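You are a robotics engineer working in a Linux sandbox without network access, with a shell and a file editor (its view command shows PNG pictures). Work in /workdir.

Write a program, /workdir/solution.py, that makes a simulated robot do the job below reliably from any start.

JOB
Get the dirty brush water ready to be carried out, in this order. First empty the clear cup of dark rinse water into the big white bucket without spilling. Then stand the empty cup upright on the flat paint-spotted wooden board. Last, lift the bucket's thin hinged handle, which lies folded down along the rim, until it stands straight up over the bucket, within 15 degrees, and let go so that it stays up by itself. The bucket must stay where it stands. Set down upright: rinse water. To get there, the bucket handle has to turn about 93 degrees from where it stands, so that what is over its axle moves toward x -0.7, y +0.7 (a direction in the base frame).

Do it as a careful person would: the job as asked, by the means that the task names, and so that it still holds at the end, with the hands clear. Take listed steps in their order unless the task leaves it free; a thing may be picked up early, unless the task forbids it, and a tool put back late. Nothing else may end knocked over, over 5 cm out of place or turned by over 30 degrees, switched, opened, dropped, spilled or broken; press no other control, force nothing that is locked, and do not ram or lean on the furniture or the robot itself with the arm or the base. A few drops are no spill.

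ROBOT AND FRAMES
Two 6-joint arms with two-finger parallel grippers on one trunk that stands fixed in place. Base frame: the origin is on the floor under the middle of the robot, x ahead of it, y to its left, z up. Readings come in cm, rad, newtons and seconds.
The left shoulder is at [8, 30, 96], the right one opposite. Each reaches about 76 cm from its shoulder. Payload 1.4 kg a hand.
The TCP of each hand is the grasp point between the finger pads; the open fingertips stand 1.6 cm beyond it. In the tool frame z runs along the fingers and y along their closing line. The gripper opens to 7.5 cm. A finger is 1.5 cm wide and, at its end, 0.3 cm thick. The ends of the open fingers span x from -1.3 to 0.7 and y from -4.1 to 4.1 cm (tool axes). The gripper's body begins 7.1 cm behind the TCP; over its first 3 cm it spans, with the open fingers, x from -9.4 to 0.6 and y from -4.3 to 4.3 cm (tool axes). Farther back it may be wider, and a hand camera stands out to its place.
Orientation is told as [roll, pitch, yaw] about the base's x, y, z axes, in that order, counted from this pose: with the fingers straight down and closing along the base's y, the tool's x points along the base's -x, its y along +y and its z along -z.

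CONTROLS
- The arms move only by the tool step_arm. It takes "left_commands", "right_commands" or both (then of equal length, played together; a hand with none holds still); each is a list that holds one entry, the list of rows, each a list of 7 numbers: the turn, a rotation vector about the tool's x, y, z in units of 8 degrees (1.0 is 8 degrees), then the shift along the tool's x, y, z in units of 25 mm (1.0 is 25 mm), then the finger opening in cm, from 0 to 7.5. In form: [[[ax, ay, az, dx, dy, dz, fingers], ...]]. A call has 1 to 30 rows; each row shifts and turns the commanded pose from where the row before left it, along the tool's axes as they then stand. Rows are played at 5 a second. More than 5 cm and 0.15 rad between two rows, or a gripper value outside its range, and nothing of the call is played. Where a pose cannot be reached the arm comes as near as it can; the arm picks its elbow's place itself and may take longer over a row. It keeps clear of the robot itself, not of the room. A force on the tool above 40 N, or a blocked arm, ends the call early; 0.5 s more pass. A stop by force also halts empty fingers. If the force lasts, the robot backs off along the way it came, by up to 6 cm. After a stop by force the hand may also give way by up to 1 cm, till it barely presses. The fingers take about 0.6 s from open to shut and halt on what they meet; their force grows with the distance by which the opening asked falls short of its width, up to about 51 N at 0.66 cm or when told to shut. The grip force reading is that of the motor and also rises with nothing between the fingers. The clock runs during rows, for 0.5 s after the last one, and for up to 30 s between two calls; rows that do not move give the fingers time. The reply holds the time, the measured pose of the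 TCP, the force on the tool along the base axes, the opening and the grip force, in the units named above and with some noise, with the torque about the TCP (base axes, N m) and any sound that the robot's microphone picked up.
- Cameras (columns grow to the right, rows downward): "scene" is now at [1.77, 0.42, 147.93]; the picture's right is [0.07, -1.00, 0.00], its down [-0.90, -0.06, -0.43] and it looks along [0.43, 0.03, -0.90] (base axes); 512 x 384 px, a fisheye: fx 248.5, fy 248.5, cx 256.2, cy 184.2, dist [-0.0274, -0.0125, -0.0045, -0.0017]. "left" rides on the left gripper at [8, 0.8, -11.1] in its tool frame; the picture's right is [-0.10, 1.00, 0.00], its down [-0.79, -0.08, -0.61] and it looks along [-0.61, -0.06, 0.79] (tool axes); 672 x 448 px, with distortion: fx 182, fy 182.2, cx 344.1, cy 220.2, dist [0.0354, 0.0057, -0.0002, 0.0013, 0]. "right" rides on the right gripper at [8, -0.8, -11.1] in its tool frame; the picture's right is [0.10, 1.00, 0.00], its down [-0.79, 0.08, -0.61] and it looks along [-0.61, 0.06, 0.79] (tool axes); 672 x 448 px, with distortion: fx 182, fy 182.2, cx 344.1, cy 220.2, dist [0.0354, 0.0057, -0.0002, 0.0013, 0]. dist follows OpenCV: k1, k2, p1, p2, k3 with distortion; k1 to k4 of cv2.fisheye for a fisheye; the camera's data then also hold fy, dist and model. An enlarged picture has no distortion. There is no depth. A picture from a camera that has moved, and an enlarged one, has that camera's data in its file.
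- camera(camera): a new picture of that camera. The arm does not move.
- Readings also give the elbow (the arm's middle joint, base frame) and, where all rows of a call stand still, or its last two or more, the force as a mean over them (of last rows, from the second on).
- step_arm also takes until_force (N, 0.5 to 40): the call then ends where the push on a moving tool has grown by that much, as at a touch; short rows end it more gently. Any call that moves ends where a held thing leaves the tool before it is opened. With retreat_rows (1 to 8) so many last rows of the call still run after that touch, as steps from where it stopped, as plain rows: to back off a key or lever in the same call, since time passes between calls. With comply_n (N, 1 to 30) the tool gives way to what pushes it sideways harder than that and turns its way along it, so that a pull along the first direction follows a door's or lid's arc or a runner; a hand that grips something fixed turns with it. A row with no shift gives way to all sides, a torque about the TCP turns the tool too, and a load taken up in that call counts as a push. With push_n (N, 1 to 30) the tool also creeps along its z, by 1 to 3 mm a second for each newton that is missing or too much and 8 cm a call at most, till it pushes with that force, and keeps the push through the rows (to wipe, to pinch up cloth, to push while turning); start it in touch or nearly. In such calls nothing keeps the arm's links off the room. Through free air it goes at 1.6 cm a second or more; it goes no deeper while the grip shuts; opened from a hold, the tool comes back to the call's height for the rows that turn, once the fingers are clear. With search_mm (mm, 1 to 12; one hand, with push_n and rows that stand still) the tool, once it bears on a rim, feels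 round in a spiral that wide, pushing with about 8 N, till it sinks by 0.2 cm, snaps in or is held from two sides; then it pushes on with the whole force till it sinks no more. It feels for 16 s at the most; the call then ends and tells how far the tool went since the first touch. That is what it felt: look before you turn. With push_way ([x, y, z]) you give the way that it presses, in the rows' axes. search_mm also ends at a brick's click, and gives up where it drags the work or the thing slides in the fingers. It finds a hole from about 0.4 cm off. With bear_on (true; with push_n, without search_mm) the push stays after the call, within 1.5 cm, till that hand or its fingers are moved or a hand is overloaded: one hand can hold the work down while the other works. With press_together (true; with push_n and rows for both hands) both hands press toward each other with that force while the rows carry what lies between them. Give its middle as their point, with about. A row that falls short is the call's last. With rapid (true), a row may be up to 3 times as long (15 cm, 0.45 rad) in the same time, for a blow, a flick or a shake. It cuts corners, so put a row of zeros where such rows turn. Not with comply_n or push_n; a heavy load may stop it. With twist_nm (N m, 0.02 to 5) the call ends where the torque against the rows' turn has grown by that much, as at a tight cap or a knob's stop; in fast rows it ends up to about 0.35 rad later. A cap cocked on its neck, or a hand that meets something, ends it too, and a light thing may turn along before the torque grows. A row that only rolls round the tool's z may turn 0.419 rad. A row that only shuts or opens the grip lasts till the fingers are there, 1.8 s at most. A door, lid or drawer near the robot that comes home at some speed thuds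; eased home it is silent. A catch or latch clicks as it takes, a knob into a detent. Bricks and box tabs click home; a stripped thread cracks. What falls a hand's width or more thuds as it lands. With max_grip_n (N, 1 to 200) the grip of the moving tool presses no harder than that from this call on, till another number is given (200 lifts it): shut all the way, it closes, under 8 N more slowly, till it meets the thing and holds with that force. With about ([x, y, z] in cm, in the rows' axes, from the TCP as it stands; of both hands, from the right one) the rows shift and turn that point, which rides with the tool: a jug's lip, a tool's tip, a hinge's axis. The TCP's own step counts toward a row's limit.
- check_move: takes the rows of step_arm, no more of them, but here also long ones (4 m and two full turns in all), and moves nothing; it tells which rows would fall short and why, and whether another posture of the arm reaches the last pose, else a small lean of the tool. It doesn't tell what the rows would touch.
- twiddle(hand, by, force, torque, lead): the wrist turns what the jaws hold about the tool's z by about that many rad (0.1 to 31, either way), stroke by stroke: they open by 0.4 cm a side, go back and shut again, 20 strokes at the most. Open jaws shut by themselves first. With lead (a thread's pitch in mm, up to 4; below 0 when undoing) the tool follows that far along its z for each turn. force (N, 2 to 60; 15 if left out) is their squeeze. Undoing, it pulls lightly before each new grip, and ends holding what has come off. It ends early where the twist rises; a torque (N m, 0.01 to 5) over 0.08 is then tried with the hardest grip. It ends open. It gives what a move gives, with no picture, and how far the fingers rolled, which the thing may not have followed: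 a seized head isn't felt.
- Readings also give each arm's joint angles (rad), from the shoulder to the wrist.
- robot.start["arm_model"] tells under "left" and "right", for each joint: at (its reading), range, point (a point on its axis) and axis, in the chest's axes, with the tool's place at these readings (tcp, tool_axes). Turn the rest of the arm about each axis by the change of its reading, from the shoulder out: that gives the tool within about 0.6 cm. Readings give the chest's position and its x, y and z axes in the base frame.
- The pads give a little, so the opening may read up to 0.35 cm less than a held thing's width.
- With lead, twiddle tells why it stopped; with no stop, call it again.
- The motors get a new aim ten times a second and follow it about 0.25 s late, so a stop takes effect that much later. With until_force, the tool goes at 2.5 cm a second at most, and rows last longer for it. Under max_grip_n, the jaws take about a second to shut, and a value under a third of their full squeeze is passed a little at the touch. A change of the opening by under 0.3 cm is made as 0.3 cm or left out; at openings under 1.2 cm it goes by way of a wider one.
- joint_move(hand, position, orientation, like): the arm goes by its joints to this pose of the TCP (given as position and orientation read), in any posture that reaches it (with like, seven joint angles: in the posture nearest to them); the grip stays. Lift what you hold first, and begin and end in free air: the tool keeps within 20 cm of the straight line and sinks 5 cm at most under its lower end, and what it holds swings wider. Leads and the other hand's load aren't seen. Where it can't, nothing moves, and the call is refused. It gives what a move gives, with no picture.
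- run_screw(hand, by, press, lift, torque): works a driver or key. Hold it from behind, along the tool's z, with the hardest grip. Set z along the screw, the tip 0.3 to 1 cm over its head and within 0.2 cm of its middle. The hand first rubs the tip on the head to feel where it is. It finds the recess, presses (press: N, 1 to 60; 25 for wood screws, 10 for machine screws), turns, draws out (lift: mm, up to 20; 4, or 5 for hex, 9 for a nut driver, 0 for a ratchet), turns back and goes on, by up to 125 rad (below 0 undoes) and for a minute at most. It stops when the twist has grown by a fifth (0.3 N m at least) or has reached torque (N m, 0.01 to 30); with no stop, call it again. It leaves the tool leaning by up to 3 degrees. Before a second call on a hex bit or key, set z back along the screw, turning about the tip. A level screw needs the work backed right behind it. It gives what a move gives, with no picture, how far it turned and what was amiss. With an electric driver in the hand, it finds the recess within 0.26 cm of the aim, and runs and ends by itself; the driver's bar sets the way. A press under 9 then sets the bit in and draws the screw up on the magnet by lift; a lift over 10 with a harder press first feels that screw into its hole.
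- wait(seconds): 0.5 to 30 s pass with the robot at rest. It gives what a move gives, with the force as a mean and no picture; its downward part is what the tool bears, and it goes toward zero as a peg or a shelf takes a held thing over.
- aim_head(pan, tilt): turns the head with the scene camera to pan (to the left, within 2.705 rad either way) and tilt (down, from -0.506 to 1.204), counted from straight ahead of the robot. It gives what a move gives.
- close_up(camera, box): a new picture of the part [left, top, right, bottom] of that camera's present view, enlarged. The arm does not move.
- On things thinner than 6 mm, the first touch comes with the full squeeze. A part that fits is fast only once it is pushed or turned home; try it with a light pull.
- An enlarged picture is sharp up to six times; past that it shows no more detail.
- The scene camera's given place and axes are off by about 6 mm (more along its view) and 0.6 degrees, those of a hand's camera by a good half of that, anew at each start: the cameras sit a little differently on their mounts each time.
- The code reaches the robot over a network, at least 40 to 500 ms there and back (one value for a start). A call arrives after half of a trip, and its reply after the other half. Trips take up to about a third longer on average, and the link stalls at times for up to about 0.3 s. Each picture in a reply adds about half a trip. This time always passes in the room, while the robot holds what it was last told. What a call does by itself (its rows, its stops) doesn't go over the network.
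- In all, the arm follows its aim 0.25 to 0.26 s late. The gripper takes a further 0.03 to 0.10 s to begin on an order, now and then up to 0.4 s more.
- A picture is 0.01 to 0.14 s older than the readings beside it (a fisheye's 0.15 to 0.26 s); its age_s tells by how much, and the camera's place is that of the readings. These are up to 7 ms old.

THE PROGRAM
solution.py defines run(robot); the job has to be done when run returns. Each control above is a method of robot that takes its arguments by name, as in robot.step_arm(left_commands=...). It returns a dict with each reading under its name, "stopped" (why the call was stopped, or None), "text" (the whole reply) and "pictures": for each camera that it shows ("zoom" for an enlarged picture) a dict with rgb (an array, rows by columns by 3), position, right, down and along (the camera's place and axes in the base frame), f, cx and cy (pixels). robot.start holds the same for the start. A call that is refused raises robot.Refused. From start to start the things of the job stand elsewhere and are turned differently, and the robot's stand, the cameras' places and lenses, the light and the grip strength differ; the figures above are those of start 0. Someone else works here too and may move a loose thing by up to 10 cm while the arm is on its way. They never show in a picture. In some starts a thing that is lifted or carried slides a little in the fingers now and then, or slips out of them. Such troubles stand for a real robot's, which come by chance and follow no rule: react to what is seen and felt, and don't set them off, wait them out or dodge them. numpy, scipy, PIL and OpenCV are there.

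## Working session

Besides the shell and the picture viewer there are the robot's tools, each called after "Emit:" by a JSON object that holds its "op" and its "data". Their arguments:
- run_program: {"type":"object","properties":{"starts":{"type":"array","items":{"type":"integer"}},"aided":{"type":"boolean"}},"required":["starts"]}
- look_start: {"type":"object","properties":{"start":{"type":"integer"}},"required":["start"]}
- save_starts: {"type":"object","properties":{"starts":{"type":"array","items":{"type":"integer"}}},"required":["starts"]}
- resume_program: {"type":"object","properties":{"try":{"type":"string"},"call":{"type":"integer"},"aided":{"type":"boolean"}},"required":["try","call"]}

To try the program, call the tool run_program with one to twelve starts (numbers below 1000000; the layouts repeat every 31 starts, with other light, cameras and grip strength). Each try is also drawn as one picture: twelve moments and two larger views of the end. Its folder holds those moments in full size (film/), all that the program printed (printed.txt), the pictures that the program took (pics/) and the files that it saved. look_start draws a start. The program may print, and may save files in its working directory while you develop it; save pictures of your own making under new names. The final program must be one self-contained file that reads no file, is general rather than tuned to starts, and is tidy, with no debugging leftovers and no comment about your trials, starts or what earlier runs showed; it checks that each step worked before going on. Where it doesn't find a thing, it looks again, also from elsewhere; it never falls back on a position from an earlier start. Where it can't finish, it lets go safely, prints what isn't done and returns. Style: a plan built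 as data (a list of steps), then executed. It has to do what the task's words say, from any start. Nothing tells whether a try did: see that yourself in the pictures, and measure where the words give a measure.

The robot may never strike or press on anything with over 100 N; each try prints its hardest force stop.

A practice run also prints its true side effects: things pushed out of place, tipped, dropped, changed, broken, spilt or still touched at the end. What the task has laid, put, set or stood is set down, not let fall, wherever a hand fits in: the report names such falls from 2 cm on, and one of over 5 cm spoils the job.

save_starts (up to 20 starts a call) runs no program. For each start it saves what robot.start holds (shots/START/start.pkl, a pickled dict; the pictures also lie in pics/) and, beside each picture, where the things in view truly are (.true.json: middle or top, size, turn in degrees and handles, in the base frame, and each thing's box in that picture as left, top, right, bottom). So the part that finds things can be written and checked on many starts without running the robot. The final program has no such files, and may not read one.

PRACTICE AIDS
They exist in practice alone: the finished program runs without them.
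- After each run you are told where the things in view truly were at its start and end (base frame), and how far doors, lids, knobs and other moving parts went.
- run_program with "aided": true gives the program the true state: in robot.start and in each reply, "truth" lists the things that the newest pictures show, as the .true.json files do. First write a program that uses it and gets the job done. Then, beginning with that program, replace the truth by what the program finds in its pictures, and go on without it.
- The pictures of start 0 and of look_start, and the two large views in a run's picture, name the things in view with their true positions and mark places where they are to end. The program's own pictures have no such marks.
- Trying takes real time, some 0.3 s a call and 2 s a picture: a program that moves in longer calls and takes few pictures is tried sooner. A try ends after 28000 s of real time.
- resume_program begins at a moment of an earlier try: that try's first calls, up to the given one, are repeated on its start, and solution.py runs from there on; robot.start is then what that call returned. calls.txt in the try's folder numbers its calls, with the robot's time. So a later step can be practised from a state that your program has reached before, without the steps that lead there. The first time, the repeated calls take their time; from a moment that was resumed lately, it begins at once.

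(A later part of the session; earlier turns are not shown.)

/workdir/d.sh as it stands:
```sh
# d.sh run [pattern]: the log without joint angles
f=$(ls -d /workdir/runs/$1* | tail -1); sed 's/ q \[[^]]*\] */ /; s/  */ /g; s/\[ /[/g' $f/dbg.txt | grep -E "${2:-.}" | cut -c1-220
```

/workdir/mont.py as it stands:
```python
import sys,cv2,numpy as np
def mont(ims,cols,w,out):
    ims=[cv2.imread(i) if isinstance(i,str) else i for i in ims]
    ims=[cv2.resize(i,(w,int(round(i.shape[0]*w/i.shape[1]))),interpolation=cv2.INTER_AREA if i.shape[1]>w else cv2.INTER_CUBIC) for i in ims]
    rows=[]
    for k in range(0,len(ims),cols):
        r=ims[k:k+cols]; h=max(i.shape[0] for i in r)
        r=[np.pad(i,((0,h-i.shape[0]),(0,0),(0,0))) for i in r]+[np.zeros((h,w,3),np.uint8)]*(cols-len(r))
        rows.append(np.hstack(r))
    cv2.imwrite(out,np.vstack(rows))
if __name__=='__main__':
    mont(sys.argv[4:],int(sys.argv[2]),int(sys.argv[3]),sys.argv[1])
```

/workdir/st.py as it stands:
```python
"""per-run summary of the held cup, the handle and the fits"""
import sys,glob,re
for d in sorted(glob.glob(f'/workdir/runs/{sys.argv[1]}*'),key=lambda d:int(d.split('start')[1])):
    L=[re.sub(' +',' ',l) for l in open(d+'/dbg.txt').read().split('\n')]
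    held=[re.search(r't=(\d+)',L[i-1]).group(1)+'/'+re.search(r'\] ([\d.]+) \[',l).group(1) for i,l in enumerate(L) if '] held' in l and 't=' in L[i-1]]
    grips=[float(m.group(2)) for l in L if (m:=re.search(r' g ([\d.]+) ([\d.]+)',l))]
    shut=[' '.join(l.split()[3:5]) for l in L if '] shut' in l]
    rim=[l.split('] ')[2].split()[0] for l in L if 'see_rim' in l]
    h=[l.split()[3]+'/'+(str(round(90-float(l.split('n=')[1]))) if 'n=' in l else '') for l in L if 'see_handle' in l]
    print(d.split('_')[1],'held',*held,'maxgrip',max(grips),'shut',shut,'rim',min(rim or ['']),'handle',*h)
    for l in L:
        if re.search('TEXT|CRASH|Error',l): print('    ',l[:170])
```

Emit:
{"op": "run_program", "data": {"starts": [9,10,11,14,15,16,18,19,20,21,26,27], "aided": true}}

```text
start 9: the program ran to its end; ended at 184 s after 131 calls; force stops 0; side effects: none; picture: runs/021_start9/film.png
truly, at the start (base frame, cm): rinse water cup middle [45.0, -38.0, 81.0], turned 58.0 degrees; bucket middle [55.0, -3.0, 89.2], turned 45.0 degrees; drying board middle [51.0, 23.0, 76.3], turned 0.0 degrees; used paper towel middle [47.5, -56.0, 76.4], its own corners [[56.8, -52.1, 76.9], [40.2, -49.5, 76.0], [38.3, -60.1, 76.4], [54.8, -62.6, 76.3]], 100% lying open; single doorway tile middle [68.0, 32.5, 78.9], turned -90.0 degrees; grey floor tile middle [68.0, 24.0, 76.4], turned -85.0 degrees; palette lid middle [57.9, -40.3, 76.9], turned -90.0 degrees; fine paint brush middle [63.8, -56.0, 76.3], turned 86.0 degrees; overhead camera middle [59.6, -39.0, 102.7], turned to -35.0 degrees (shut -35.0, open 35.0); coiled steel cable middle [45.3, -87.0, 105.7]; primed floor tile middle [76.5, 32.0, 76.4], turned -89.0 degrees; bare floor tile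 middle [76.5, 24.0, 76.3], turned -93.0 degrees; corner doorway tile middle [66.5, -44.2, 78.9], turned 160.0 degrees; castle grey paint bottle cap middle [69.5, -64.5, 87.5], turned -150.0 degrees; castle grey paint bottle middle [69.5, -64.5, 81.2], turned -150.0 degrees; red basecoat brush middle [76.5, 41.8, 76.4], turned 5.0 degrees
truly, at the end (base frame, cm): rinse water cup middle [51.5, 23.2, 81.6], turned 84.0 degrees; bucket middle [55.0, -3.0, 89.2], turned 45.0 degrees; drying board middle [51.0, 23.0, 76.3], turned 0.0 degrees; bucket handle middle [55.1, -3.1, 113.8], turned to 0.7 degrees (shut 93.0, open -93.0); overhead camera middle [59.6, -39.0, 102.7], turned to -35.0 degrees (shut -35.0, open 35.0); used paper towel middle [47.5, -56.0, 76.4], its own corners [[56.8, -52.1, 76.9], [40.2, -49.5, 76.0], [38.3, -60.1, 76.4], [54.8, -62.6, 76.3]], 100% lying open; palette lid middle [57.9, -40.3, 76.9], turned -90.0 degrees; fine paint brush middle [63.8, -56.0, 76.3], turned 86.0 degrees; coiled steel cable middle [45.3, -87.0, 105.7]; corner doorway tile middle [66.5, -44.2, 78.9], turned 160.0 degrees
truly, parts that move: overhead camera turns from -35 (shut) to 35 (open) degrees: -35 at the start, -35 to -35 on the way, -35 at the end; bucket handle turns from 93 (shut) to -93 (open) degrees: 93 at the start, 0.7 to 93 on the way, 0.7 at the end; overhead camera record key slides from 0 (shut) to 2 (open) mm: -0 at the start, -0 to -0 on the way, -0 at the end

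start 10: the program ran to its end; ended at 207 s after 133 calls; force stops 0; side effects: none; picture: runs/021_start10/film.png
truly, at the start (base frame, cm): rinse water cup middle [50.6, -34.5, 81.0], turned -129.0 degrees; bucket middle [60.0, -3.0, 89.2], turned 45.0 degrees; drying board middle [56.0, 23.0, 76.3], turned 0.0 degrees; bucket handle middle [69.4, -12.4, 99.8], turned to 93.0 degrees (shut 93.0, open -93.0); used paper towel middle [52.5, -56.0, 76.4], its own corners [[61.8, -52.1, 76.9], [45.2, -49.5, 76.0], [43.3, -60.1, 76.4], [59.8, -62.6, 76.3]], 100% lying open; single doorway tile middle [73.0, 32.5, 78.9], turned -90.0 degrees; grey floor tile middle [73.0, 24.0, 76.4], turned -85.0 degrees; palette lid middle [62.9, -40.3, 76.9], turned -90.0 degrees; fine paint brush middle [68.8, -56.0, 76.3], turned 86.0 degrees; overhead camera middle [64.6, -39.0, 102.7], turned to -35.0 degrees (shut -35.0, open 35.0); coiled steel cable middle [50.3, -87.0, 105.7]; primed floor tile middle [81.5, 32.0, 76.4], turned -89.0 degrees; corner doorway tile middle [71.5, -44.2, 78.9], turned 160.0 degrees; bare floor tile middle [81.5, 24.0, 76.3], turned -93.0 degrees
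truly, at the end (base frame, cm): rinse water cup middle [56.3, 23.4, 81.6], turned -107.0 degrees; bucket middle [60.0, -3.0, 89.2], turned 45.0 degrees; drying board middle [56.0, 23.0, 76.3], turned 0.0 degrees; bucket handle middle [60.0, -3.0, 113.8], turned to -0.2 degrees (shut 93.0, open -93.0); used paper towel middle [52.5, -56.0, 76.4], its own corners [[61.8, -52.1, 76.9], [45.2, -49.5, 76.0], [43.3, -60.1, 76.4], [59.8, -62.6, 76.3]], 100% lying open; overhead camera middle [64.6, -39.0, 102.7], turned to -35.0 degrees (shut -35.0, open 35.0); palette lid middle [62.9, -40.3, 76.9], turned -90.0 degrees
truly, parts that move: bucket handle turns from 93 (shut) to -93 (open) degrees: 93 at the start, -0.2 to 93 on the way, -0.2 at the end; overhead camera turns from -35 (shut) to 35 (open) degrees: -35 at the start, -35 to -35 on the way, -35 at the end; overhead camera record key slides from 0 (shut) to 2 (open) mm: -0 at the start, -0 to -0 on the way, -0 at the end

start 11: the program ran to its end; ended at 141 s after 127 calls; force stops 0; side effects: none; picture: runs/021_start11/film.png
truly, at the start (base frame, cm): rinse water cup middle [46.4, -35.0, 81.0], turned 87.0 degrees; bucket middle [55.0, -3.0, 89.2], turned 45.0 degrees; drying board middle [50.5, 24.0, 76.3], turned -176.0 degrees; palette lid middle [57.9, -40.3, 76.9], turned -90.0 degrees; overhead camera middle [59.6, -39.0, 102.7], turned to -35.0 degrees (shut -35.0, open 35.0); used paper towel middle [47.5, -56.0, 76.4], its own corners [[56.8, -52.1, 76.9], [40.2, -49.5, 76.0], [38.3, -60.1, 76.4], [54.8, -62.6, 76.3]], 100% lying open; single doorway tile middle [68.0, 32.5, 78.9], turned -90.0 degrees; grey floor tile middle [68.0, 24.0, 76.4], turned -85.0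 degrees; fine paint brush middle [63.8, -56.0, 76.3], turned 86.0 degrees; primed floor tile middle [76.5, 32.0, 76.4], turned -89.0 degrees; bare floor tile middle [76.5, 24.0, 76.3], turned -93.0 degrees
truly, at the end (base frame, cm): rinse water cup middle [51.4, 23.9, 81.6], turned 145.0 degrees; bucket middle [55.0, -3.0, 89.2], turned 45.0 degrees; drying board middle [50.5, 24.0, 76.3], turned -176.0 degrees; bucket handle middle [54.6, -2.6, 113.8], turned to -2.3 degrees (shut 93.0, open -93.0); overhead camera middle [59.6, -39.0, 102.7], turned to -35.0 degrees (shut -35.0, open 35.0); used paper towel middle [47.5, -56.0, 76.4], its own corners [[56.8, -52.1, 76.9], [40.2, -49.5, 76.0], [38.3, -60.1, 76.4], [54.8, -62.6, 76.3]], 100% lying open; palette lid middle [57.9, -40.3, 76.9], turned -90.0 degrees; coiled steel cable middle [45.3, -87.0, 105.7]
truly, parts that move: overhead camera turns from -35 (shut) to 35 (open) degrees: -35 at the start, -35 to -35 on the way, -35 at the end; bucket handle turns from 93 (shut) to -93 (open) degrees: 93 at the start, -2.3 to 93 on the way, -2.3 at the end; overhead camera record key slides from 0 (shut) to 2 (open) mm: -0 at the start, -0 to -0 on the way, -0 at the end

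start 14: the program ran to its end; ended at 161 s after 127 calls; force stops 0; side effects: none; picture: runs/021_start14/film.png
truly, at the start (base frame, cm): rinse water cup middle [52.3, -37.3, 81.0], turned -59.0 degrees; bucket middle [60.0, -8.0, 89.2], turned 45.0 degrees; drying board middle [56.0, 18.0, 76.3], turned 0.0 degrees; used paper towel middle [52.5, -61.0, 76.4], its own corners [[61.8, -57.1, 76.9], [45.2, -54.5, 76.0], [43.3, -65.1, 76.4], [59.8, -67.6, 76.3]], 100% lying open; single doorway tile middle [73.0, 27.5, 78.9], turned -90.0 degrees; grey floor tile middle [73.0, 19.0, 76.4], turned -85.0 degrees; palette lid middle [62.9, -45.3, 76.9], turned -90.0 degrees; overhead camera middle [64.6, -44.0, 102.7], turned to -35.0 degrees (shut -35.0, open 35.0); fine paint brush middle [68.8, -61.0, 76.3], turned 86.0 degrees; primed floor tile middle [81.5, 27.0, 76.4], turned -89.0 degrees; corner doorway tile middle [71.5, -49.2, 78.9], turned 160.0 degrees; coiled steel cable middle [50.3, -92.0, 105.7]; bare floor tile middle [81.5, 19.0, 76.3], turned -93.0 degrees
truly, at the end (base frame, cm): rinse water cup middle [56.8, 18.1, 81.6], turned -25.0 degrees; bucket middle [60.0, -8.0, 89.2], turned 45.0 degrees; drying board middle [56.0, 18.0, 76.3], turned 0.0 degrees; bucket handle middle [60.2, -8.2, 113.8], turned to 1.2 degrees (shut 93.0, open -93.0); overhead camera middle [64.6, -44.0, 102.7], turned to -35.0 degrees (shut -35.0, open 35.0); used paper towel middle [52.5, -61.0, 76.4], its own corners [[61.8, -57.1, 76.9], [45.2, -54.5, 76.0], [43.3, -65.1, 76.4], [59.8, -67.6, 76.3]], 100% lying open; palette lid middle [62.9, -45.3, 76.9], turned -90.0 degrees
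truly, parts that move: overhead camera turns from -35 (shut) to 35 (open) degrees: -35 at the start, -35 to -35 on the way, -35 at the end; bucket handle turns from 93 (shut) to -93 (open) degrees: 93 at the start, 1.2 to 93 on the way, 1.2 at the end; overhead camera record key slides from 0 (shut) to 2 (open) mm: -0 at the start, -0 to -0 on the way, -0 at the end

start 15: the program ran to its end; ended at 152 s after 129 calls; force stops 0; side effects: none; picture: runs/021_start15/film.png
truly, at the start (base frame, cm): rinse water cup middle [51.2, -25.5, 81.0], turned -121.0 degrees; bucket middle [55.0, 2.0, 89.2], turned 45.0 degrees; drying board middle [51.0, 28.0, 76.3], turned 0.0 degrees; bucket handle middle [64.4, -7.4, 99.8], turned to 93.0 degrees (shut 93.0, open -93.0); palette lid middle [57.9, -35.3, 76.9], turned -90.0 degrees; overhead camera middle [59.6, -34.0, 102.7], turned to -35.0 degrees (shut -35.0, open 35.0); used paper towel middle [47.5, -51.0, 76.4], its own corners [[56.8, -47.1, 76.9], [40.2, -44.5, 76.0], [38.3, -55.1, 76.4], [54.8, -57.6, 76.3]], 100% lying open; grey floor tile middle [68.0, 29.0, 76.4], turned -85.0 degrees; corner doorway tile middle [66.5, -39.2, 78.9], turned 160.0 degrees; single doorway tile middle [68.0, 37.5, 78.9], turned -90.0 degrees; fine paint brush middle [63.8, -51.0, 76.3], turned 86.0 degrees; bare floor tile middle [76.5, 29.0, 76.3], turned -93.0 degrees; primed floor tile middle [76.5, 37.0, 76.4], turned -89.0 degrees; castle grey paint bottle cap middle [69.5, -59.5, 87.5], turned -150.0 degrees; castle grey paint bottle middle [69.5, -59.5, 81.2], turned -150.0 degrees
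truly, at the end (base frame, cm): rinse water cup middle [51.3, 27.5, 81.6], turned -103.0 degrees; bucket middle [55.0, 2.0, 89.2], turned 45.0 degrees; drying board middle [51.0, 28.0, 76.3], turned 0.0 degrees; bucket handle middle [54.9, 2.1, 113.8], turned to -0.9 degrees (shut 93.0, open -93.0); used paper towel middle [47.5, -51.0, 76.4], its own corners [[56.8, -47.1, 76.9], [40.2, -44.5, 76.0], [38.3, -55.1, 76.4], [54.8, -57.6, 76.3]], 100% lying open; overhead camera middle [59.6, -34.0, 102.7], turned to -35.0 degrees (shut -35.0, open 35.0); coiled steel cable middle [45.3, -82.0, 105.7]; palette lid middle [57.9, -35.3, 76.9], turned -90.0 degrees; fine paint brush middle [63.8, -51.0, 76.3], turned 86.0 degrees
truly, parts that move: bucket handle turns from 93 (shut) to -93 (open) degrees: 93 at the start, -0.9 to 93 on the way, -0.9 at the end; overhead camera turns from -35 (shut) to 35 (open) degrees: -35 at the start, -35 to -35 on the way, -35 at the end; overhead camera record key slides from 0 (shut) to 2 (open) mm: -0 at the start, -0 to -0 on the way, -0 at the end

start 16: the program ran to its end; ended at 177 s after 128 calls; force stops 0; side effects: none; picture: runs/021_start16/film.png
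truly, at the start (base frame, cm): rinse water cup middle [46.2, -31.9, 81.0], turned 1.0 degrees; bucket middle [55.0, 2.0, 89.2], turned 45.0 degrees; drying board middle [51.0, 28.0, 76.3], turned 0.0 degrees; bucket handle middle [64.4, -7.4, 99.8], turned to 93.0 degrees (shut 93.0, open -93.0); palette lid middle [57.9, -35.3, 76.9], turned -90.0 degrees; overhead camera middle [59.6, -34.0, 102.7], turned to -35.0 degrees (shut -35.0, open 35.0); used paper towel middle [47.5, -51.0, 76.4], its own corners [[56.8, -47.1, 76.9], [40.2, -44.5, 76.0], [38.3, -55.1, 76.4], [54.8, -57.6, 76.3]], 100% lying open; corner doorway tile middle [66.5, -39.2, 78.9], turned 160.0 degrees; grey floor tile middle [68.0, 29.0, 76.4], turned -85.0 degrees; single doorway tile middle [68.0, 37.5, 78.9], turned -90.0 degrees; fine paint brush middle [63.8, -51.0, 76.3], turned 86.0 degrees; bare floor tile middle [76.5, 29.0, 76.3], turned -93.0 degrees; primed floor tile middle [76.5, 37.0, 76.4], turned -89.0 degrees; castle grey paint bottle cap middle [69.5, -59.5, 87.5], turned -150.0 degrees; castle grey paint bottle middle [69.5, -59.5, 81.2], turned -150.0 degrees
truly, at the end (base frame, cm): rinse water cup middle [51.0, 28.1, 81.6], turned 13.0 degrees; bucket middle [55.0, 2.0, 89.2], turned 45.0 degrees; drying board middle [51.0, 28.0, 76.3], turned 0.0 degrees; bucket handle middle [55.1, 1.9, 113.8], turned to 0.8 degrees (shut 93.0, open -93.0); used paper towel middle [47.5, -51.0, 76.4], its own corners [[56.8, -47.1, 76.9], [40.2, -44.5, 76.0], [38.3, -55.1, 76.4], [54.8, -57.6, 76.3]], 100% lying open; overhead camera middle [59.6, -34.0, 102.7], turned to -35.0 degrees (shut -35.0, open 35.0); coiled steel cable middle [45.3, -82.0, 105.7]; palette lid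 middle [57.9, -35.3, 76.9], turned -90.0 degrees
truly, parts that move: bucket handle turns from 93 (shut) to -93 (open) degrees: 93 at the start, 0.8 to 93 on the way, 0.8 at the end; overhead camera turns from -35 (shut) to 35 (open) degrees: -35 at the start, -35 to -35 on the way, -35 at the end; overhead camera record key slides from 0 (shut) to 2 (open) mm: -0 at the start, -0 to -0 on the way, -0 at the end

start 18: the program ran to its end; ended at 142 s after 131 calls; force stops 0; side effects: none; picture: runs/021_start18/film.png
truly, at the start (base frame, cm): rinse water cup middle [48.2, -40.1, 81.0], turned 158.0 degrees; bucket middle [55.0, -3.0, 89.2], turned 45.0 degrees; drying board middle [51.5, 23.8, 76.3], turned -178.0 degrees; bucket handle middle [64.4, -12.4, 99.8], turned to 93.0 degrees (shut 93.0, open -93.0); used paper towel middle [47.5, -56.0, 76.4], its own corners [[56.8, -52.1, 76.9], [40.2, -49.5, 76.0], [38.3, -60.1, 76.4], [54.8, -62.6, 76.3]], 100% lying open; single doorway tile middle [68.0, 32.5, 78.9], turned -90.0 degrees; grey floor tile middle [68.0, 24.0, 76.4], turned -85.0 degrees; palette lid middle [57.9, -40.3, 76.9], turned -90.0 degrees; fine paint brush middle [63.8, -56.0, 76.3], turned 86.0 degrees; overhead camera middle [59.6, -39.0, 102.7], turned to -35.0 degrees (shut -35.0, open 35.0); coiled steel cable middle [45.3, -87.0, 105.7]; primed floor tile middle [76.5, 32.0, 76.4], turned -89.0 degrees; bare floor tile middle [76.5, 24.0, 76.3], turned -93.0 degrees; corner doorway tile middle [66.5, -44.2, 78.9], turned 160.0 degrees; castle grey paint bottle cap middle [69.5, -64.5, 87.5], turned -150.0 degrees; castle grey paint bottle middle [69.5, -64.5, 81.2], turned -150.0 degrees
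truly, at the end (base frame, cm): rinse water cup middle [52.0, 23.6, 81.6], turned -160.0 degrees; bucket middle [55.0, -3.0, 89.2], turned 45.0 degrees; drying board middle [51.5, 23.8, 76.3], turned -178.0 degrees; bucket handle middle [54.7, -2.7, 113.8], turned to -1.9 degrees (shut 93.0, open -93.0); overhead camera middle [59.6, -39.0, 102.7], turned to -35.0 degrees (shut -35.0, open 35.0); used paper towel middle [47.5, -56.0, 76.4], its own corners [[56.8, -52.1, 76.9], [40.2, -49.5, 76.0], [38.3, -60.1, 76.4], [54.8, -62.6, 76.3]], 100% lying open; palette lid middle [57.9, -40.3, 76.9], turned -90.0 degrees; coiled steel cable middle [45.3, -87.0, 105.7]; fine paint brush middle [63.8, -56.0, 76.3], turned 86.0 degrees
truly, parts that move: bucket handle turns from 93 (shut) to -93 (open) degrees: 93 at the start, -1.9 to 93 on the way, -1.9 at the end; overhead camera turns from -35 (shut) to 35 (open) degrees: -35 at the start, -35 to -35 on the way, -35 at the end; overhead camera record key slides from 0 (shut) to 2 (open) mm: -0 at the start, -0 to -0 on the way, -0 at the end

start 19: the program ran to its end; ended at 220 s after 144 calls; force stops 0; side effects: none; picture: runs/021_start19/film.png
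truly, at the start (base frame, cm): rinse water cup middle [63.7, -29.7, 81.0], turned 34.0 degrees; bucket middle [60.0, -3.0, 89.2], turned 45.0 degrees; drying board middle [56.0, 23.0, 76.3], turned 0.0 degrees; bucket handle middle [69.4, -12.4, 99.8], turned to 93.0 degrees (shut 93.0, open -93.0); palette lid middle [62.9, -40.3, 76.9], turned -90.0 degrees; overhead camera middle [64.6, -39.0, 102.7], turned to -35.0 degrees (shut -35.0, open 35.0); used paper towel middle [52.5, -56.0, 76.4], its own corners [[61.8, -52.1, 76.9], [45.2, -49.5, 76.0], [43.3, -60.1, 76.4], [59.8, -62.6, 76.3]], 100% lying open; single doorway tile middle [73.0, 32.5, 78.9], turned -90.0 degrees; grey floor tile middle [73.0, 24.0, 76.4], turned -85.0 degrees; corner doorway tile middle [71.5, -44.2, 78.9], turned 160.0 degrees; fine paint brush middle [68.8, -56.0, 76.3], turned 86.0 degrees; primed floor tile middle [81.5, 32.0, 76.4], turned -89.0 degrees; bare floor tile middle [81.5, 24.0, 76.3], turned -93.0 degrees
truly, at the end (base frame, cm): rinse water cup middle [56.6, 23.1, 81.6], turned 42.0 degrees; bucket middle [60.0, -3.0, 89.2], turned 45.0 degrees; drying board middle [56.0, 23.0, 76.3], turned 0.0 degrees; bucket handle middle [59.9, -2.9, 113.8], turned to -0.7 degrees (shut 93.0, open -93.0); overhead camera middle [64.6, -39.0, 102.7], turned to -35.0 degrees (shut -35.0, open 35.0); used paper towel middle [52.5, -56.0, 76.4], its own corners [[61.8, -52.1, 76.9], [45.2, -49.5, 76.0], [43.3, -60.1, 76.4], [59.8, -62.6, 76.3]], 100% lying open; palette lid middle [62.9, -40.3, 76.9], turned -90.0 degrees
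truly, parts that move: bucket handle turns from 93 (shut) to -93 (open) degrees: 93 at the start, -0.7 to 93 on the way, -0.7 at the end; overhead camera turns from -35 (shut) to 35 (open) degrees: -35 at the start, -35 to -35 on the way, -35 at the end; overhead camera record key slides from 0 (shut) to 2 (open) mm: -0 at the start, -0 to -0 on the way, -0 at the end
stand the cup on the board: the cup isn't where it was

start 20: the program ran to its end; ended at 145 s after 131 calls; force stops 0; side effects: none; picture: runs/021_start20/film.png
truly, at the start (base frame, cm): rinse water cup middle [47.8, -37.1, 81.0], turned 110.0 degrees; bucket middle [55.0, -3.0, 89.2], turned 45.0 degrees; drying board middle [51.0, 23.0, 76.3], turned 0.0 degrees; used paper towel middle [47.5, -56.0, 76.4], its own corners [[56.8, -52.1, 76.9], [40.2, -49.5, 76.0], [38.3, -60.1, 76.4], [54.8, -62.6, 76.3]], 100% lying open; single doorway tile middle [68.0, 32.5, 78.9], turned -90.0 degrees; grey floor tile middle [68.0, 24.0, 76.4], turned -85.0 degrees; palette lid middle [57.9, -40.3, 76.9], turned -90.0 degrees; fine paint brush middle [63.8, -56.0, 76.3], turned 86.0 degrees; overhead camera middle [59.6, -39.0, 102.7], turned to -35.0 degrees (shut -35.0, open 35.0); coiled steel cable middle [45.3, -87.0, 105.7]; primed floor tile middle [76.5, 32.0, 76.4], turned -89.0 degrees; bare floor tile middle [76.5, 24.0, 76.3], turned -93.0 degrees; corner doorway tile middle [66.5, -44.2, 78.9], turned 160.0 degrees; castle grey paint bottle cap middle [69.5, -64.5, 87.5], turned -150.0 degrees; red basecoat brush middle [76.5, 41.8, 76.4], turned 5.0 degrees; castle grey paint bottle middle [69.5, -64.5, 81.2], turned -150.0 degrees
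truly, at the end (base frame, cm): rinse water cup middle [51.2, 22.6, 81.6], turned 132.0 degrees; bucket middle [55.0, -3.0, 89.2], turned 45.0 degrees; drying board middle [51.0, 23.0, 76.3], turned 0.0 degrees; bucket handle middle [54.9, -2.9, 113.8], turned to -0.7 degrees (shut 93.0, open -93.0); overhead camera middle [59.6, -39.0, 102.7], turned to -35.0 degrees (shut -35.0, open 35.0); used paper towel middle [47.5, -56.0, 76.4], its own corners [[56.8, -52.1, 76.9], [40.2, -49.5, 76.0], [38.3, -60.1, 76.4], [54.8, -62.6, 76.3]], 100% lying open; palette lid middle [57.9, -40.3, 76.9], turned -90.0 degrees
truly, parts that move: overhead camera turns from -35 (shut) to 35 (open) degrees: -35 at the start, -35 to -35 on the way, -35 at the end; bucket handle turns from 93 (shut) to -93 (open) degrees: 93 at the start, -0.7 to 93 on the way, -0.7 at the end; overhead camera record key slides from 0 (shut) to 2 (open) mm: -0 at the start, -0 to -0 on the way, -0 at the end

start 21: the program ran to its end; ended at 248 s after 190 calls; force stops 0; side effects: none; picture: runs/021_start21/film.png
truly, at the start (base frame, cm): rinse water cup middle [48.1, -27.6, 81.0], turned -3.0 degrees; bucket middle [55.0, 2.0, 89.2], turned 45.0 degrees; drying board middle [51.0, 28.0, 76.3], turned 0.0 degrees; bucket handle middle [64.4, -7.4, 99.8], turned to 93.0 degrees (shut 93.0, open -93.0); palette lid middle [57.9, -35.3, 76.9], turned -90.0 degrees; overhead camera middle [59.6, -34.0, 102.7], turned to -35.0 degrees (shut -35.0, open 35.0); used paper towel middle [47.5, -51.0, 76.4], its own corners [[56.8, -47.1, 76.9], [40.2, -44.5, 76.0], [38.3, -55.1, 76.4], [54.8, -57.6, 76.3]], 100% lying open; corner doorway tile middle [66.5, -39.2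, 78.9], turned 160.0 degrees; grey floor tile middle [68.0, 29.0, 76.4], turned -85.0 degrees; single doorway tile middle [68.0, 37.5, 78.9], turned -90.0 degrees; fine paint brush middle [63.8, -51.0, 76.3], turned 86.0 degrees; bare floor tile middle [76.5, 29.0, 76.3], turned -93.0 degrees; primed floor tile middle [76.5, 37.0, 76.4], turned -89.0 degrees; castle grey paint bottle cap middle [69.5, -59.5, 87.5], turned -150.0 degrees; castle grey paint bottle middle [69.5, -59.5, 81.2], turned -150.0 degrees
truly, at the end (base frame, cm): rinse water cup middle [51.9, 27.3, 81.6], turned -28.0 degrees; bucket middle [56.0, 1.3, 89.2], turned 44.0 degrees; drying board middle [51.2, 28.0, 76.3], turned 0.0 degrees; bucket handle middle [55.9, 1.4, 113.8], turned to -0.6 degrees (shut 93.0, open -93.0); used paper towel middle [47.5, -51.0, 76.4], its own corners [[56.8, -47.1, 76.9], [40.2, -44.5, 76.0], [38.3, -55.1, 76.4], [54.8, -57.6, 76.3]], 100% lying open; overhead camera middle [59.6, -34.0, 102.7], turned to -35.0 degrees (shut -35.0, open 35.0); palette lid middle [57.9, -35.3, 76.9], turned -90.0 degrees; coiled steel cable middle [45.3, -82.0, 105.7]; fine paint brush middle [63.8, -51.0, 76.3], turned 86.0 degrees
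truly, parts that move: bucket handle turns from 93 (shut) to -93 (open) degrees: 93 at the start, -0.6 to 93 on the way, -0.6 at the end; overhead camera turns from -35 (shut) to 35 (open) degrees: -35 at the start, -35 to -35 on the way, -35 at the end; overhead camera record key slides from 0 (shut) to 2 (open) mm: -0 at the start, -0 to -0 on the way, -0 at the end
empty the cup into the bucket: the cup isn't between the fingers' lines
empty the cup into the bucket: the cup isn't between the fingers' lines
stand the cup on the board: the cup isn't between the fingers' lines

start 26: the program ran to its end; ended at 147 s after 127 calls; force stops 0; side effects: none; picture: runs/021_start26/film.png
truly, at the start (base frame, cm): rinse water cup middle [51.6, -30.3, 81.0], turned -125.0 degrees; bucket middle [50.0, -3.0, 89.2], turned 45.0 degrees; drying board middle [46.0, 23.0, 76.3], turned 0.0 degrees; bucket handle middle [59.4, -12.4, 99.8], turned to 93.0 degrees (shut 93.0, open -93.0); used paper towel middle [42.5, -56.0, 76.4], its own corners [[51.8, -52.1, 76.9], [35.2, -49.5, 76.0], [33.3, -60.1, 76.4], [49.8, -62.6, 76.3]], 100% lying open; single doorway tile middle [63.0, 32.5, 78.9], turned -90.0 degrees; grey floor tile middle [63.0, 24.0, 76.4], turned -85.0 degrees; palette lid middle [52.9, -40.3, 76.9], turned -90.0 degrees; fine paint brush middle [58.8, -56.0, 76.3], turned 86.0 degrees; overhead camera middle [54.6, -39.0, 102.7], turned to -35.0 degrees (shut -35.0, open 35.0); primed floor tile middle [71.5, 32.0, 76.4], turned -89.0 degrees; bare floor tile middle [71.5, 24.0, 76.3], turned -93.0 degrees; corner doorway tile middle [61.5, -44.2, 78.9], turned 160.0 degrees; castle grey paint bottle middle [64.5, -64.5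, 81.2], turned -150.0 degrees; red basecoat brush middle [71.5, 41.8, 76.4], turned 5.0 degrees; coiled steel cable middle [40.3, -87.0, 105.7]
truly, at the end (base frame, cm): rinse water cup middle [46.5, 22.8, 81.6], turned -76.0 degrees; bucket middle [50.0, -3.0, 89.2], turned 45.0 degrees; drying board middle [46.0, 23.0, 76.3], turned 0.0 degrees; bucket handle middle [49.2, -2.2, 113.7], turned to -4.7 degrees (shut 93.0, open -93.0); overhead camera middle [54.6, -39.0, 102.7], turned to -35.0 degrees (shut -35.0, open 35.0); used paper towel middle [42.5, -56.0, 76.4], its own corners [[51.8, -52.1, 76.9], [35.2, -49.5, 76.0], [33.3, -60.1, 76.4], [49.8, -62.6, 76.3]], 100% lying open; palette lid middle [52.9, -40.3, 76.9], turned -90.0 degrees; corner doorway tile middle [61.5, -44.2, 78.9], turned 160.0 degrees; fine paint brush middle [58.8, -56.0, 76.3], turned 86.0 degrees; coiled steel cable middle [40.3, -87.0, 105.7]; castle grey paint bottle cap middle [64.5, -64.5, 87.5], turned -150.0 degrees; single doorway tile middle [63.0, 32.5, 78.9], turned -90.0 degrees
truly, parts that move: bucket handle turns from 93 (shut) to -93 (open) degrees: 93 at the start, -4.7 to 93 on the way, -4.7 at the end; overhead camera turns from -35 (shut) to 35 (open) degrees: -35 at the start, -35 to -35 on the way, -35 at the end; overhead camera record key slides from 0 (shut) to 2 (open) mm: -0 at the start, -0 to -0 on the way, -0 at the end

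start 27: the program ran to its end; ended at 138 s after 129 calls; force stops 0; side effects: none; picture: runs/021_start27/film.png
truly, at the start (base frame, cm): rinse water cup middle [46.2, -26.4, 81.0], turned -3.0 degrees; bucket middle [60.0, 2.0, 89.2], turned 45.0 degrees; drying board middle [56.0, 28.0, 76.3], turned 0.0 degrees; palette lid middle [62.9, -35.3, 76.9], turned -90.0 degrees; used paper towel middle [52.5, -51.0, 76.4], its own corners [[61.8, -47.1, 76.9], [45.2, -44.5, 76.0], [43.3, -55.1, 76.4], [59.8, -57.6, 76.3]], 100% lying open; overhead camera middle [64.6, -34.0, 102.7], turned to -35.0 degrees (shut -35.0, open 35.0); corner doorway tile middle [71.5, -39.2, 78.9], turned 160.0 degrees; grey floor tile middle [73.0, 29.0, 76.4], turned -85.0 degrees; single doorway tile middle [73.0, 37.5, 78.9], turned -90.0 degrees; fine paint brush middle [68.8, -51.0, 76.3], turned 86.0 degrees; bare floor tile middle [81.5, 29.0, 76.3], turned -93.0 degrees; primed floor tile middle [81.5, 37.0, 76.4], turned -89.0 degrees
truly, at the end (base frame, cm): rinse water cup middle [56.3, 27.4, 81.6], turned 5.0 degrees; bucket middle [60.0, 2.0, 89.2], turned 45.0 degrees; drying board middle [56.0, 28.0, 76.3], turned 0.0 degrees; bucket handle middle [59.9, 2.1, 113.8], turned to -0.4 degrees (shut 93.0, open -93.0); used paper towel middle [52.5, -51.0, 76.4], its own corners [[61.8, -47.1, 76.9], [45.2, -44.5, 76.0], [43.3, -55.1, 76.4], [59.8, -57.6, 76.3]], 100% lying open; overhead camera middle [64.6, -34.0, 102.7], turned to -35.0 degrees (shut -35.0, open 35.0); coiled steel cable middle [50.3, -82.0, 105.7]; palette lid middle [62.9, -35.3, 76.9], turned -90.0 degrees
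truly, parts that move: overhead camera turns from -35 (shut) to 35 (open) degrees: -35 at the start, -35 to -35 on the way, -35 at the end; bucket handle turns from 93 (shut) to -93 (open) degrees: 93 at the start, -0.4 to 93 on the way, -0.4 at the end; overhead camera record key slides from 0 (shut) to 2 (open) mm: -0 at the start, -0 to -0 on the way, -0 at the end
```

```bash
cd /workdir && python3 st.py 021; sh d.sh 021_start21 "==|FAILED|see_cup|offsets|agree|mount|see_bucket|radius|shut" | awk '!/ 76\. \]| 76\.6 \]/' | cut -c1-120
```

```text
start9 held 2/6.57 3/6.54 5/6.54 4/6.54 0/6.69 1/6.69 maxgrip 10.4 shut ['14.12 0.99'] rim 0.24 handle -3.0/-3 85/86 89/89 88/89 89/89
start10 held 2/6.77 16/6.62 18/6.62 17/6.62 1/6.59 1/6.59 maxgrip 10.4 shut ['14.16 0.97'] rim 0.23 handle -3.0/-3 86/85 90/90 90/90 90/90
start11 held 5/6.83 14/6.8 18/6.53 17/6.53 1/6.6 0/6.6 maxgrip 10.2 shut ['13.71 1.06'] rim 0.22 handle -3.0/-3 86/87 90/92 90/92 90/92
start14 held 2/6.58 1/6.55 2/6.55 1/6.55 0/6.81 0/6.81 maxgrip 8.3 shut ['14.12 0.99'] rim 0.31 handle -3.0/-3 84/83 89/89 89/89 89/89
start15 held 2/6.53 0/6.5 2/6.5 0/6.5 1/6.66 1/6.66 maxgrip 10.1 shut ['14.13 1.02'] rim 0.29 handle -3.0/-3 90/91 90/91 90/91
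start16 held 4/6.67 9/6.61 11/6.61 10/6.61 1/6.81 0/6.79 maxgrip 9.1 shut ['14.14 0.96'] rim 0.26 handle -3.0/-3 83/83 88/88 89/89 89/89 89/89
start18 held 2/6.79 2/6.78 4/6.78 4/6.78 1/6.63 0/6.63 maxgrip 8.8 shut ['14.19 0.96'] rim 0.23 handle -3.0/-3 83/85 90/92 90/92 90/92
start19 held 1/6.58 0/6.58 1/6.58 0/6.58 1/6.42 1/6.42 maxgrip 11.5 shut ['14.17 1.05'] rim 0.29 handle -3.0/-3 86/87 90/91 90/91 90/91
start20 held 3/6.75 1/6.73 3/6.73 1/6.73 1/6.73 0/6.73 maxgrip 9.4 shut ['14.3 1.02'] rim 0.28 handle -3.0/-3 87/87 89/90 90/91 90/91
start21 held 2/6.83 4/6.83 5/6.72 3/6.72 3/6.61 4/6.61 maxgrip 9.3 shut ['13.99 1.01'] rim 0.24 handle -3.0/-3 77/79 89/91 89/91 89/91
start26 held 3/6.82 1/6.67 4/6.67 3/6.67 1/6.7 1/6.71 maxgrip 14.3 shut ['14.06 1.0'] rim 0.23 handle -3.0/-3 79/85 91/95 91/95 91/95
start27 held 1/6.84 6/6.81 7/6.81 5/6.81 0/6.66 0/6.66 maxgrip 9.4 shut ['14.16 1.02'] rim 0.24 handle -3.0/-3 82/84 89/90 89/90 89/90
[3 3s] == clear_view right
[4 7s] == clear_view left
[5 10s] == survey right
[9 10s] == take_cup right
[17 19s] offsets right [-0.12 0.08 0.08 1.6 2.22 0.86]
[19 19s] mount [0.12 0.36 0.1 ] 
[20 19s] see_cup [47.7 -30.04 77.13] 0.29 T:cup c=[48.1, -27.6, 81.0] t=0 y=-3.0
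[21 19s] agree [0.08 2.42 -1.13] [1.9 0.74 1.13 0.14 2.7 1.85]
[22 19s] see_cup [47.58 -28.71 76.45] 0.32 T:cup c=[48.1, -27.6, 81.0] t=0 y=-3.0
[24 25s] mount [0.11 0.34 0.09] 
[24 25s] see_cup [48.01 -28.01 75.77] 0.27 T:cup c=[48.1, -27.6, 81.0] t=0 y=-3.0
[24 25s] see_cup [46.73 -28.1 76.45] 0.21 T:cup c=[48.1, -27.6, 81.0] t=0 y=-3.0
[28 30s] mount [0.16 0.36 0.12] 
[28 30s] see_cup [47.44 -27.12 76.07] 0.28 T:cup c=[48.1, -27.6, 81.0] t=0 y=-3.0
[28 30s] see_cup [45.84 -27.04 76.45] 0.21 T:cup c=[48.1, -27.6, 81.0] t=0 y=-3.0
[28 30s] FAILED the cup isn't between the fingers' lines
[28 30s] == withdraw right
[30 36s] == take_cup right
[38 42s] offsets right [2.27 0.66 1.42 -0.43 3.66 2.37]
[39 42s] mount [0.15 0.37 0.04] 
[40 42s] see_cup [47.99 -28.91 76.44] 0.3 T:cup c=[48.1, -27.6, 81.0] t=0 y=-3.0
[41 42s] agree [-0.2 1.29 -0.44] [3.19 0.69 1.73 -0.7 4.19 2.79]
[42 42s] see_cup [47.68 -28.47 76.32] 0.3 T:cup c=[48.1, -27.6, 81.0] t=0 y=-3.0
[44 48s] mount [0.11 0.33 0.02] 
[44 48s] see_cup [47.03 -27.76 76.19] 0.28 T:cup c=[48.1, -27.6, 81.0] t=0 y=-3.0
[44 48s] see_cup [46.77 -27.76 76.32] 0.25 T:cup c=[48.1, -27.6, 81.0] t=0 y=-3.0
[47 52s] mount [0.19 0.33 0.07] 
[47 52s] see_cup [47.14 -26.62 75.96] 0.29 T:cup c=[48.1, -27.6, 81.0] t=0 y=-3.0
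[47 52s] see_cup [45.76 -26.62 76.32] 0.21 T:cup c=[48.1, -27.6, 81.0] t=0 y=-3.0
[47 52s] FAILED the cup isn't between the fingers' lines
[47 52s] == withdraw right
[49 58s] == take_cup right
[57 64s] offsets right [2.32 0.76 1.43 -0.23 2.62 2.87]
[58 64s] mount [0.14 0.38 0.06] 
[59 64s] see_cup [47.64 -27.96 76.16] 0.36 T:cup c=[48.1, -27.6, 81.0] t=0 y=-3.0
[60 64s] agree [0.14 0.34 -0.16] [2.51 0.89 1.48 -0.42 2.75 2.95]
[61 64s] see_cup [47.66 -27.87 76.14] 0.36 T:cup c=[48.1, -27.6, 81.0] t=0 y=-3.0
[63 69s] mount [0.12 0.35 0.05] 
[63 69s] see_cup [47.73 -27.3 75.78] 0.29 T:cup c=[48.1, -27.6, 81.0] t=0 y=-3.0
[63 69s] see_cup [47.04 -27.32 76.14] 0.28 T:cup c=[48.1, -27.6, 81.0] t=0 y=-3.0
[67 74s] mount [0.16 0.38 0.07] 
[67 74s] see_cup [47.17 -26.66 76.02] 0.31 T:cup c=[48.1, -27.6, 81.0] t=0 y=-3.0
[67 74s] see_cup [46.64 -26.65 76.14] 0.24 T:cup c=[48.1, -27.6, 81.0] t=0 y=-3.0
[71 81s] == carry_to_bucket right
[75 88s] see_cup [47.52 -2.83 109.06] 0.19 T:cup c=[48.8, -4.5, 112.7] t=2 y=-37.0
[75 88s] == pour right
[81 104s] see_cup [48.17 -2.42 109.1 ] 0.24 T:cup c=[49.5, -4.6, 112.4] t=4 y=-38.0
[82 104s] == take_cup right
[82 104s] == pass_cup right
[90 117s] see_cup [41.56 18.19 79.85] 0.14 T:cup c=[46.2, 16.6, 83.3] t=5 y=-52.0
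[92 119s] see_cup [42.39 18.44 79.8 ] 0.16 T:cup c=[47.1, 16.8, 83.4] t=3 y=-53.0
[92 119s] == withdraw right
[95 129s] == take_cup left
[103 137s] offsets left [0.08 0.16 0.16 3.25 1.7 0.35]
[105 137s] mount [0.36 -0.53 -0.55] 
[106 137s] see_cup [44.77 15.22 76.42] 0.25 T:cup c=[46.0, 14.8, 81.0] t=0 y=-46.0
[107 137s] agree [0.98 -0.22 -0.42] [0.64 1.2 0.21 1.23 2.08 1.25]
[108 137s] see_cup [45.37 15.1 76.21] 0.24 T:cup c=[46.0, 14.8, 81.0] t=0 y=-46.0
[111 143s] mount [0.34 -0.54 -0.57] 
[111 143s] see_cup [45.57 15.12 75.8 ] 0.17 T:cup c=[44.3, 17.3, 81.0] t=0 y=-46.0
[111 143s] see_cup [43.37 17.29 76.21] 0.19 T:cup c=[44.3, 17.3, 81.0] t=0 y=-46.0
[114 147s] mount [0.41 -0.58 -0.53] 
[114 147s] see_cup [44.08 15.4 76.29] 0.22 T:cup c=[44.3, 17.3, 81.0] t=0 y=-46.0
[114 147s] see_cup [43.9 15.36 76.21] 0.18 T:cup c=[44.3, 17.3, 81.0] t=0 y=-46.0
[114 147s] FAILED the cup isn't between the fingers' lines
[114 147s] == withdraw left
[116 154s] == take_cup left
[124 160s] offsets left [0.36 1.28 0.08 1.72 1.91 0.68]
[125 160s] mount [0.38 -0.5 -0.61] 
[126 160s] see_cup [43.79 17.07 76.14] 0.29 T:cup c=[44.3, 17.3, 81.0] t=0 y=-46.0
[127 160s] agree [0.27 0.45 -0.14] [0.12 1.35 0.15 1.65 1.83 0.52]
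[128 160s] see_cup [43.83 17.21 76.07] 0.3 T:cup c=[44.3, 17.3, 81.0] t=0 y=-46.0
[130 166s] mount [0.33 -0.47 -0.63] 
[130 166s] see_cup [43.59 17.32 76.09] 0.26 T:cup c=[44.3, 17.3, 81.0] t=0 y=-46.0
[130 166s] see_cup [43.65 17.31 76.07] 0.26 T:cup c=[44.3, 17.3, 81.0] t=0 y=-46.0
[133 169s] mount [0.4 -0.5 -0.59] 
[133 169s] see_cup [43.96 17.39 75.7 ] 0.26 T:cup c=[44.3, 17.3, 81.0] t=0 y=-46.0
[133 169s] see_cup [42.71 18.04 76.07] 0.18 T:cup c=[44.3, 17.3, 81.0] t=0 y=-46.0
[137 177s] == put_on_board left
[140 180s] see_cup [50.56 28.01 80.32] 0.24 T:cup c=[51.3, 27.3, 85.8] t=3 y=-27.0
[150 190s] see_cup [51.6 27.68 76.81] 0.26 T:cup c=[51.6, 27.2, 81.8] t=4 y=-27.0
[150 190s] == withdraw left
[153 198s] == check_cup left
[160 198s] == raise_handle right
[166 211s] mount [0.05 0.35 0.01] 
[169 214s] mount [0.13 0.43 0.05] 
[169 214s] radius 14.08 0.33
[171 219s] shut 13.99 1.01 T:handle n=83.2 T:bucket c=[56.0, 1.3, 89.2] t=0 y=44.0
[187 240s] == withdraw right
[189 248s] == check_handle right
```

```bash
cd /workdir && sed 's/  */ /g; s/\[ /[/g' runs/021_start21/dbg.txt | awk '/^\[(9|1[67]|6[89]|7[0-9]|8[0-9]|9[0-5]) /' | grep -v "see_cup.* 76\. \]" | cut -c1-170; python3 sv.py 3 021_start21:20,24,28,81,90,92 > /dev/null
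```

```text
[9 10s] relay [-12. 15. 0.] 3.0
[9 10s] == take_cup right
[16 19s] r 10 p [34.88, -28.37, 95.43] F [-0.1, 0.6, 2.9] g 7.49 0.2 q [0.05 -0.67 2.71 0.04 1.57 0. ] 
[17 19s] offsets right [-0.12 0.08 0.08 1.6 2.22 0.86]
[68 76s] r 5 p [49.67, -27.7, 83.3] F [-3.7, 0.1, 2.3] g 7.49 0.0 q [0.05 0.4 2.49 -0.85 1.55 -0.04] 
[69 77s] r 1 p [49.59, -27.82, 82.56] F [1.5, 0.2, 3.5] g 7.49 0.1 q [0.04 0.43 2.49 -0.87 1.55 -0.04] 
[70 79s] r 2 p [49.61, -27.84, 82.58] F [-1.4, -0.9, 2.4] g 6.83 7.8 q [0.04 0.43 2.49 -0.87 1.55 -0.04] 
[71 81s] r 5 p [47.94, -27.93, 84.64] F [3.8, -0.5, -3.7] g 6.83 7.4 q [0.04 0.28 2.51 -0.7 1.55 -0.04] 
[71 81s] == carry_to_bucket right
[72 81s] see_bucket [54.69 2.28 76. ] 0.66 T:bucket c=[55.0, 2.0, 89.2] t=0 y=45.0
[73 81s] see_bucket [54.55 2. 76. ] 0.53 T:bucket c=[55.0, 2.0, 89.2] t=0 y=45.0
[74 88s] r 25 p [47.85, -4.11, 116.2] F [-5.7, -6.5, -8.2] g 6.83 9.2 q [0.68 0.26 1.13 0.74 2.02 0.24] 
[75 88s] see_cup [47.52 -2.83 109.06] 0.19 T:cup c=[48.8, -4.5, 112.7] t=2 y=-37.0
[75 88s] held [1.01 -0.04 -0.66] 6.83 [47.13 -2.63 114.73]
[75 88s] == pour right
[76 88s] see_bucket [54.56 2.17 76. ] 0.5 T:bucket c=[55.0, 2.0, 89.2] t=0 y=45.0
[77 96s] r 30 p [51.87, 4.54, 114.64] F [1.1, 0.7, 0.8] g 6.83 7.8 q [0.39 0.51 1.24 0.19 0.83 1.58] 
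[78 97s] r 4 p [52.32, 3.6, 115.65] F [4.5, 2.1, 2.0] g 6.83 7.7 q [0.36 0.5 1.37 -0.11 0.73 1.86] 
[80 104s] r 15 p [48.61, -4.2, 116.05] F [6.0, 3.4, 5.7] g 6.83 8.2 q [0.66 0.29 1.08 0.77 1.99 0.26] 
[81 104s] see_cup [48.17 -2.42 109.1 ] 0.24 T:cup c=[49.5, -4.6, 112.4] t=4 y=-38.0
[81 104s] held [1.01 0.32 -0.47] 6.83 [47.9 -2.69 114.56]
[82 104s] see_water 0.06 T:bucket c=[55.0, 2.0, 89.2] t=0 y=45.0
[82 104s] == take_cup right
[82 104s] == pass_cup right
[83 110s] r 22 p [38.21, 17.63, 92.68] F [-3.6, -14.1, -2.2] g 6.72 8.6 q [1.17 0.95 0.86 0.82 2.51 0.97] 
[84 112s] r 5 p [44.02, 18.83, 88.18] F [-10.7, -9.6, 1.8] g 6.72 7.2 q [1.09 1.1 0.79 0.58 2.47 0.81] 
[85 113s] r 2 p [45.13, 17.32, 84.95] F [-0.7, 9.1, 0.1] g 6.72 7.9 q [1.06 1.1 0.91 0.47 2.44 0.77] 
[86 114s] r 1 p [45.02, 17.23, 84.98] F [-3.8, 0.4, -1.9] g 6.72 7.2 q [1.05 1.1 0.9 0.48 2.43 0.77] 
[87 115s] r 1 p [44.69, 17.14, 85.21] F [-8.5, -8.5, -3.5] g 6.72 7.3 q [1.05 1.1 0.87 0.54 2.41 0.78] 
[88 116s] r 1 p [44.77, 17.39, 86.12] F [-10.3, -11.4, -3.6] g 6.72 7.6 q [1.05 1.1 0.83 0.58 2.4 0.78] 
[89 117s] r 1 p [44.86, 17.66, 86.61] F [-7.9, -6.7, -2.3] g 6.72 7.5 q [1.05 1.1 0.81 0.59 2.39 0.78] 
[90 117s] see_cup [41.56 18.19 79.85] 0.14 T:cup c=[46.2, 16.6, 83.3] t=5 y=-52.0
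[90 117s] held [-0.46 -0.27 -0.45] 6.72 [42.91 18.47 85.27]
[91 119s] r 3 p [45.57, 17.82, 86.76] F [-1.2, 8.1, 0.5] g 6.72 7.3 q [1.05 1.1 0.83 0.52 2.44 0.79] 
[92 119s] see_cup [42.39 18.44 79.8 ] 0.16 T:cup c=[47.1, 16.8, 83.4] t=3 y=-53.0
[92 119s] held [-0.57 -0.38 -0.62] 6.72 [43.58 18.65 85.42]
[92 119s] == withdraw right
[93 121s] r 2 p [45.64, 17.74, 86.84] F [-4.6, 0.8, 0.8] g 7.49 0.0 q [1.05 1.1 0.83 0.52 2.45 0.79] 
[94 123s] r 8 p [36.97, 17.04, 92.21] F [-0.6, -4.9, -2.7] g 7.49 0.0 q [1.2 0.98 0.82 0.94 2.56 1.07] 
[95 129s] r 26 p [27.58, -45.85, 103.55] F [-2.2, 0.6, -2.1] g 7.49 0.0 q [-0.68 -0.81 2.44 0.43 1.49 -0.05] 
[95 129s] == take_cup left
```

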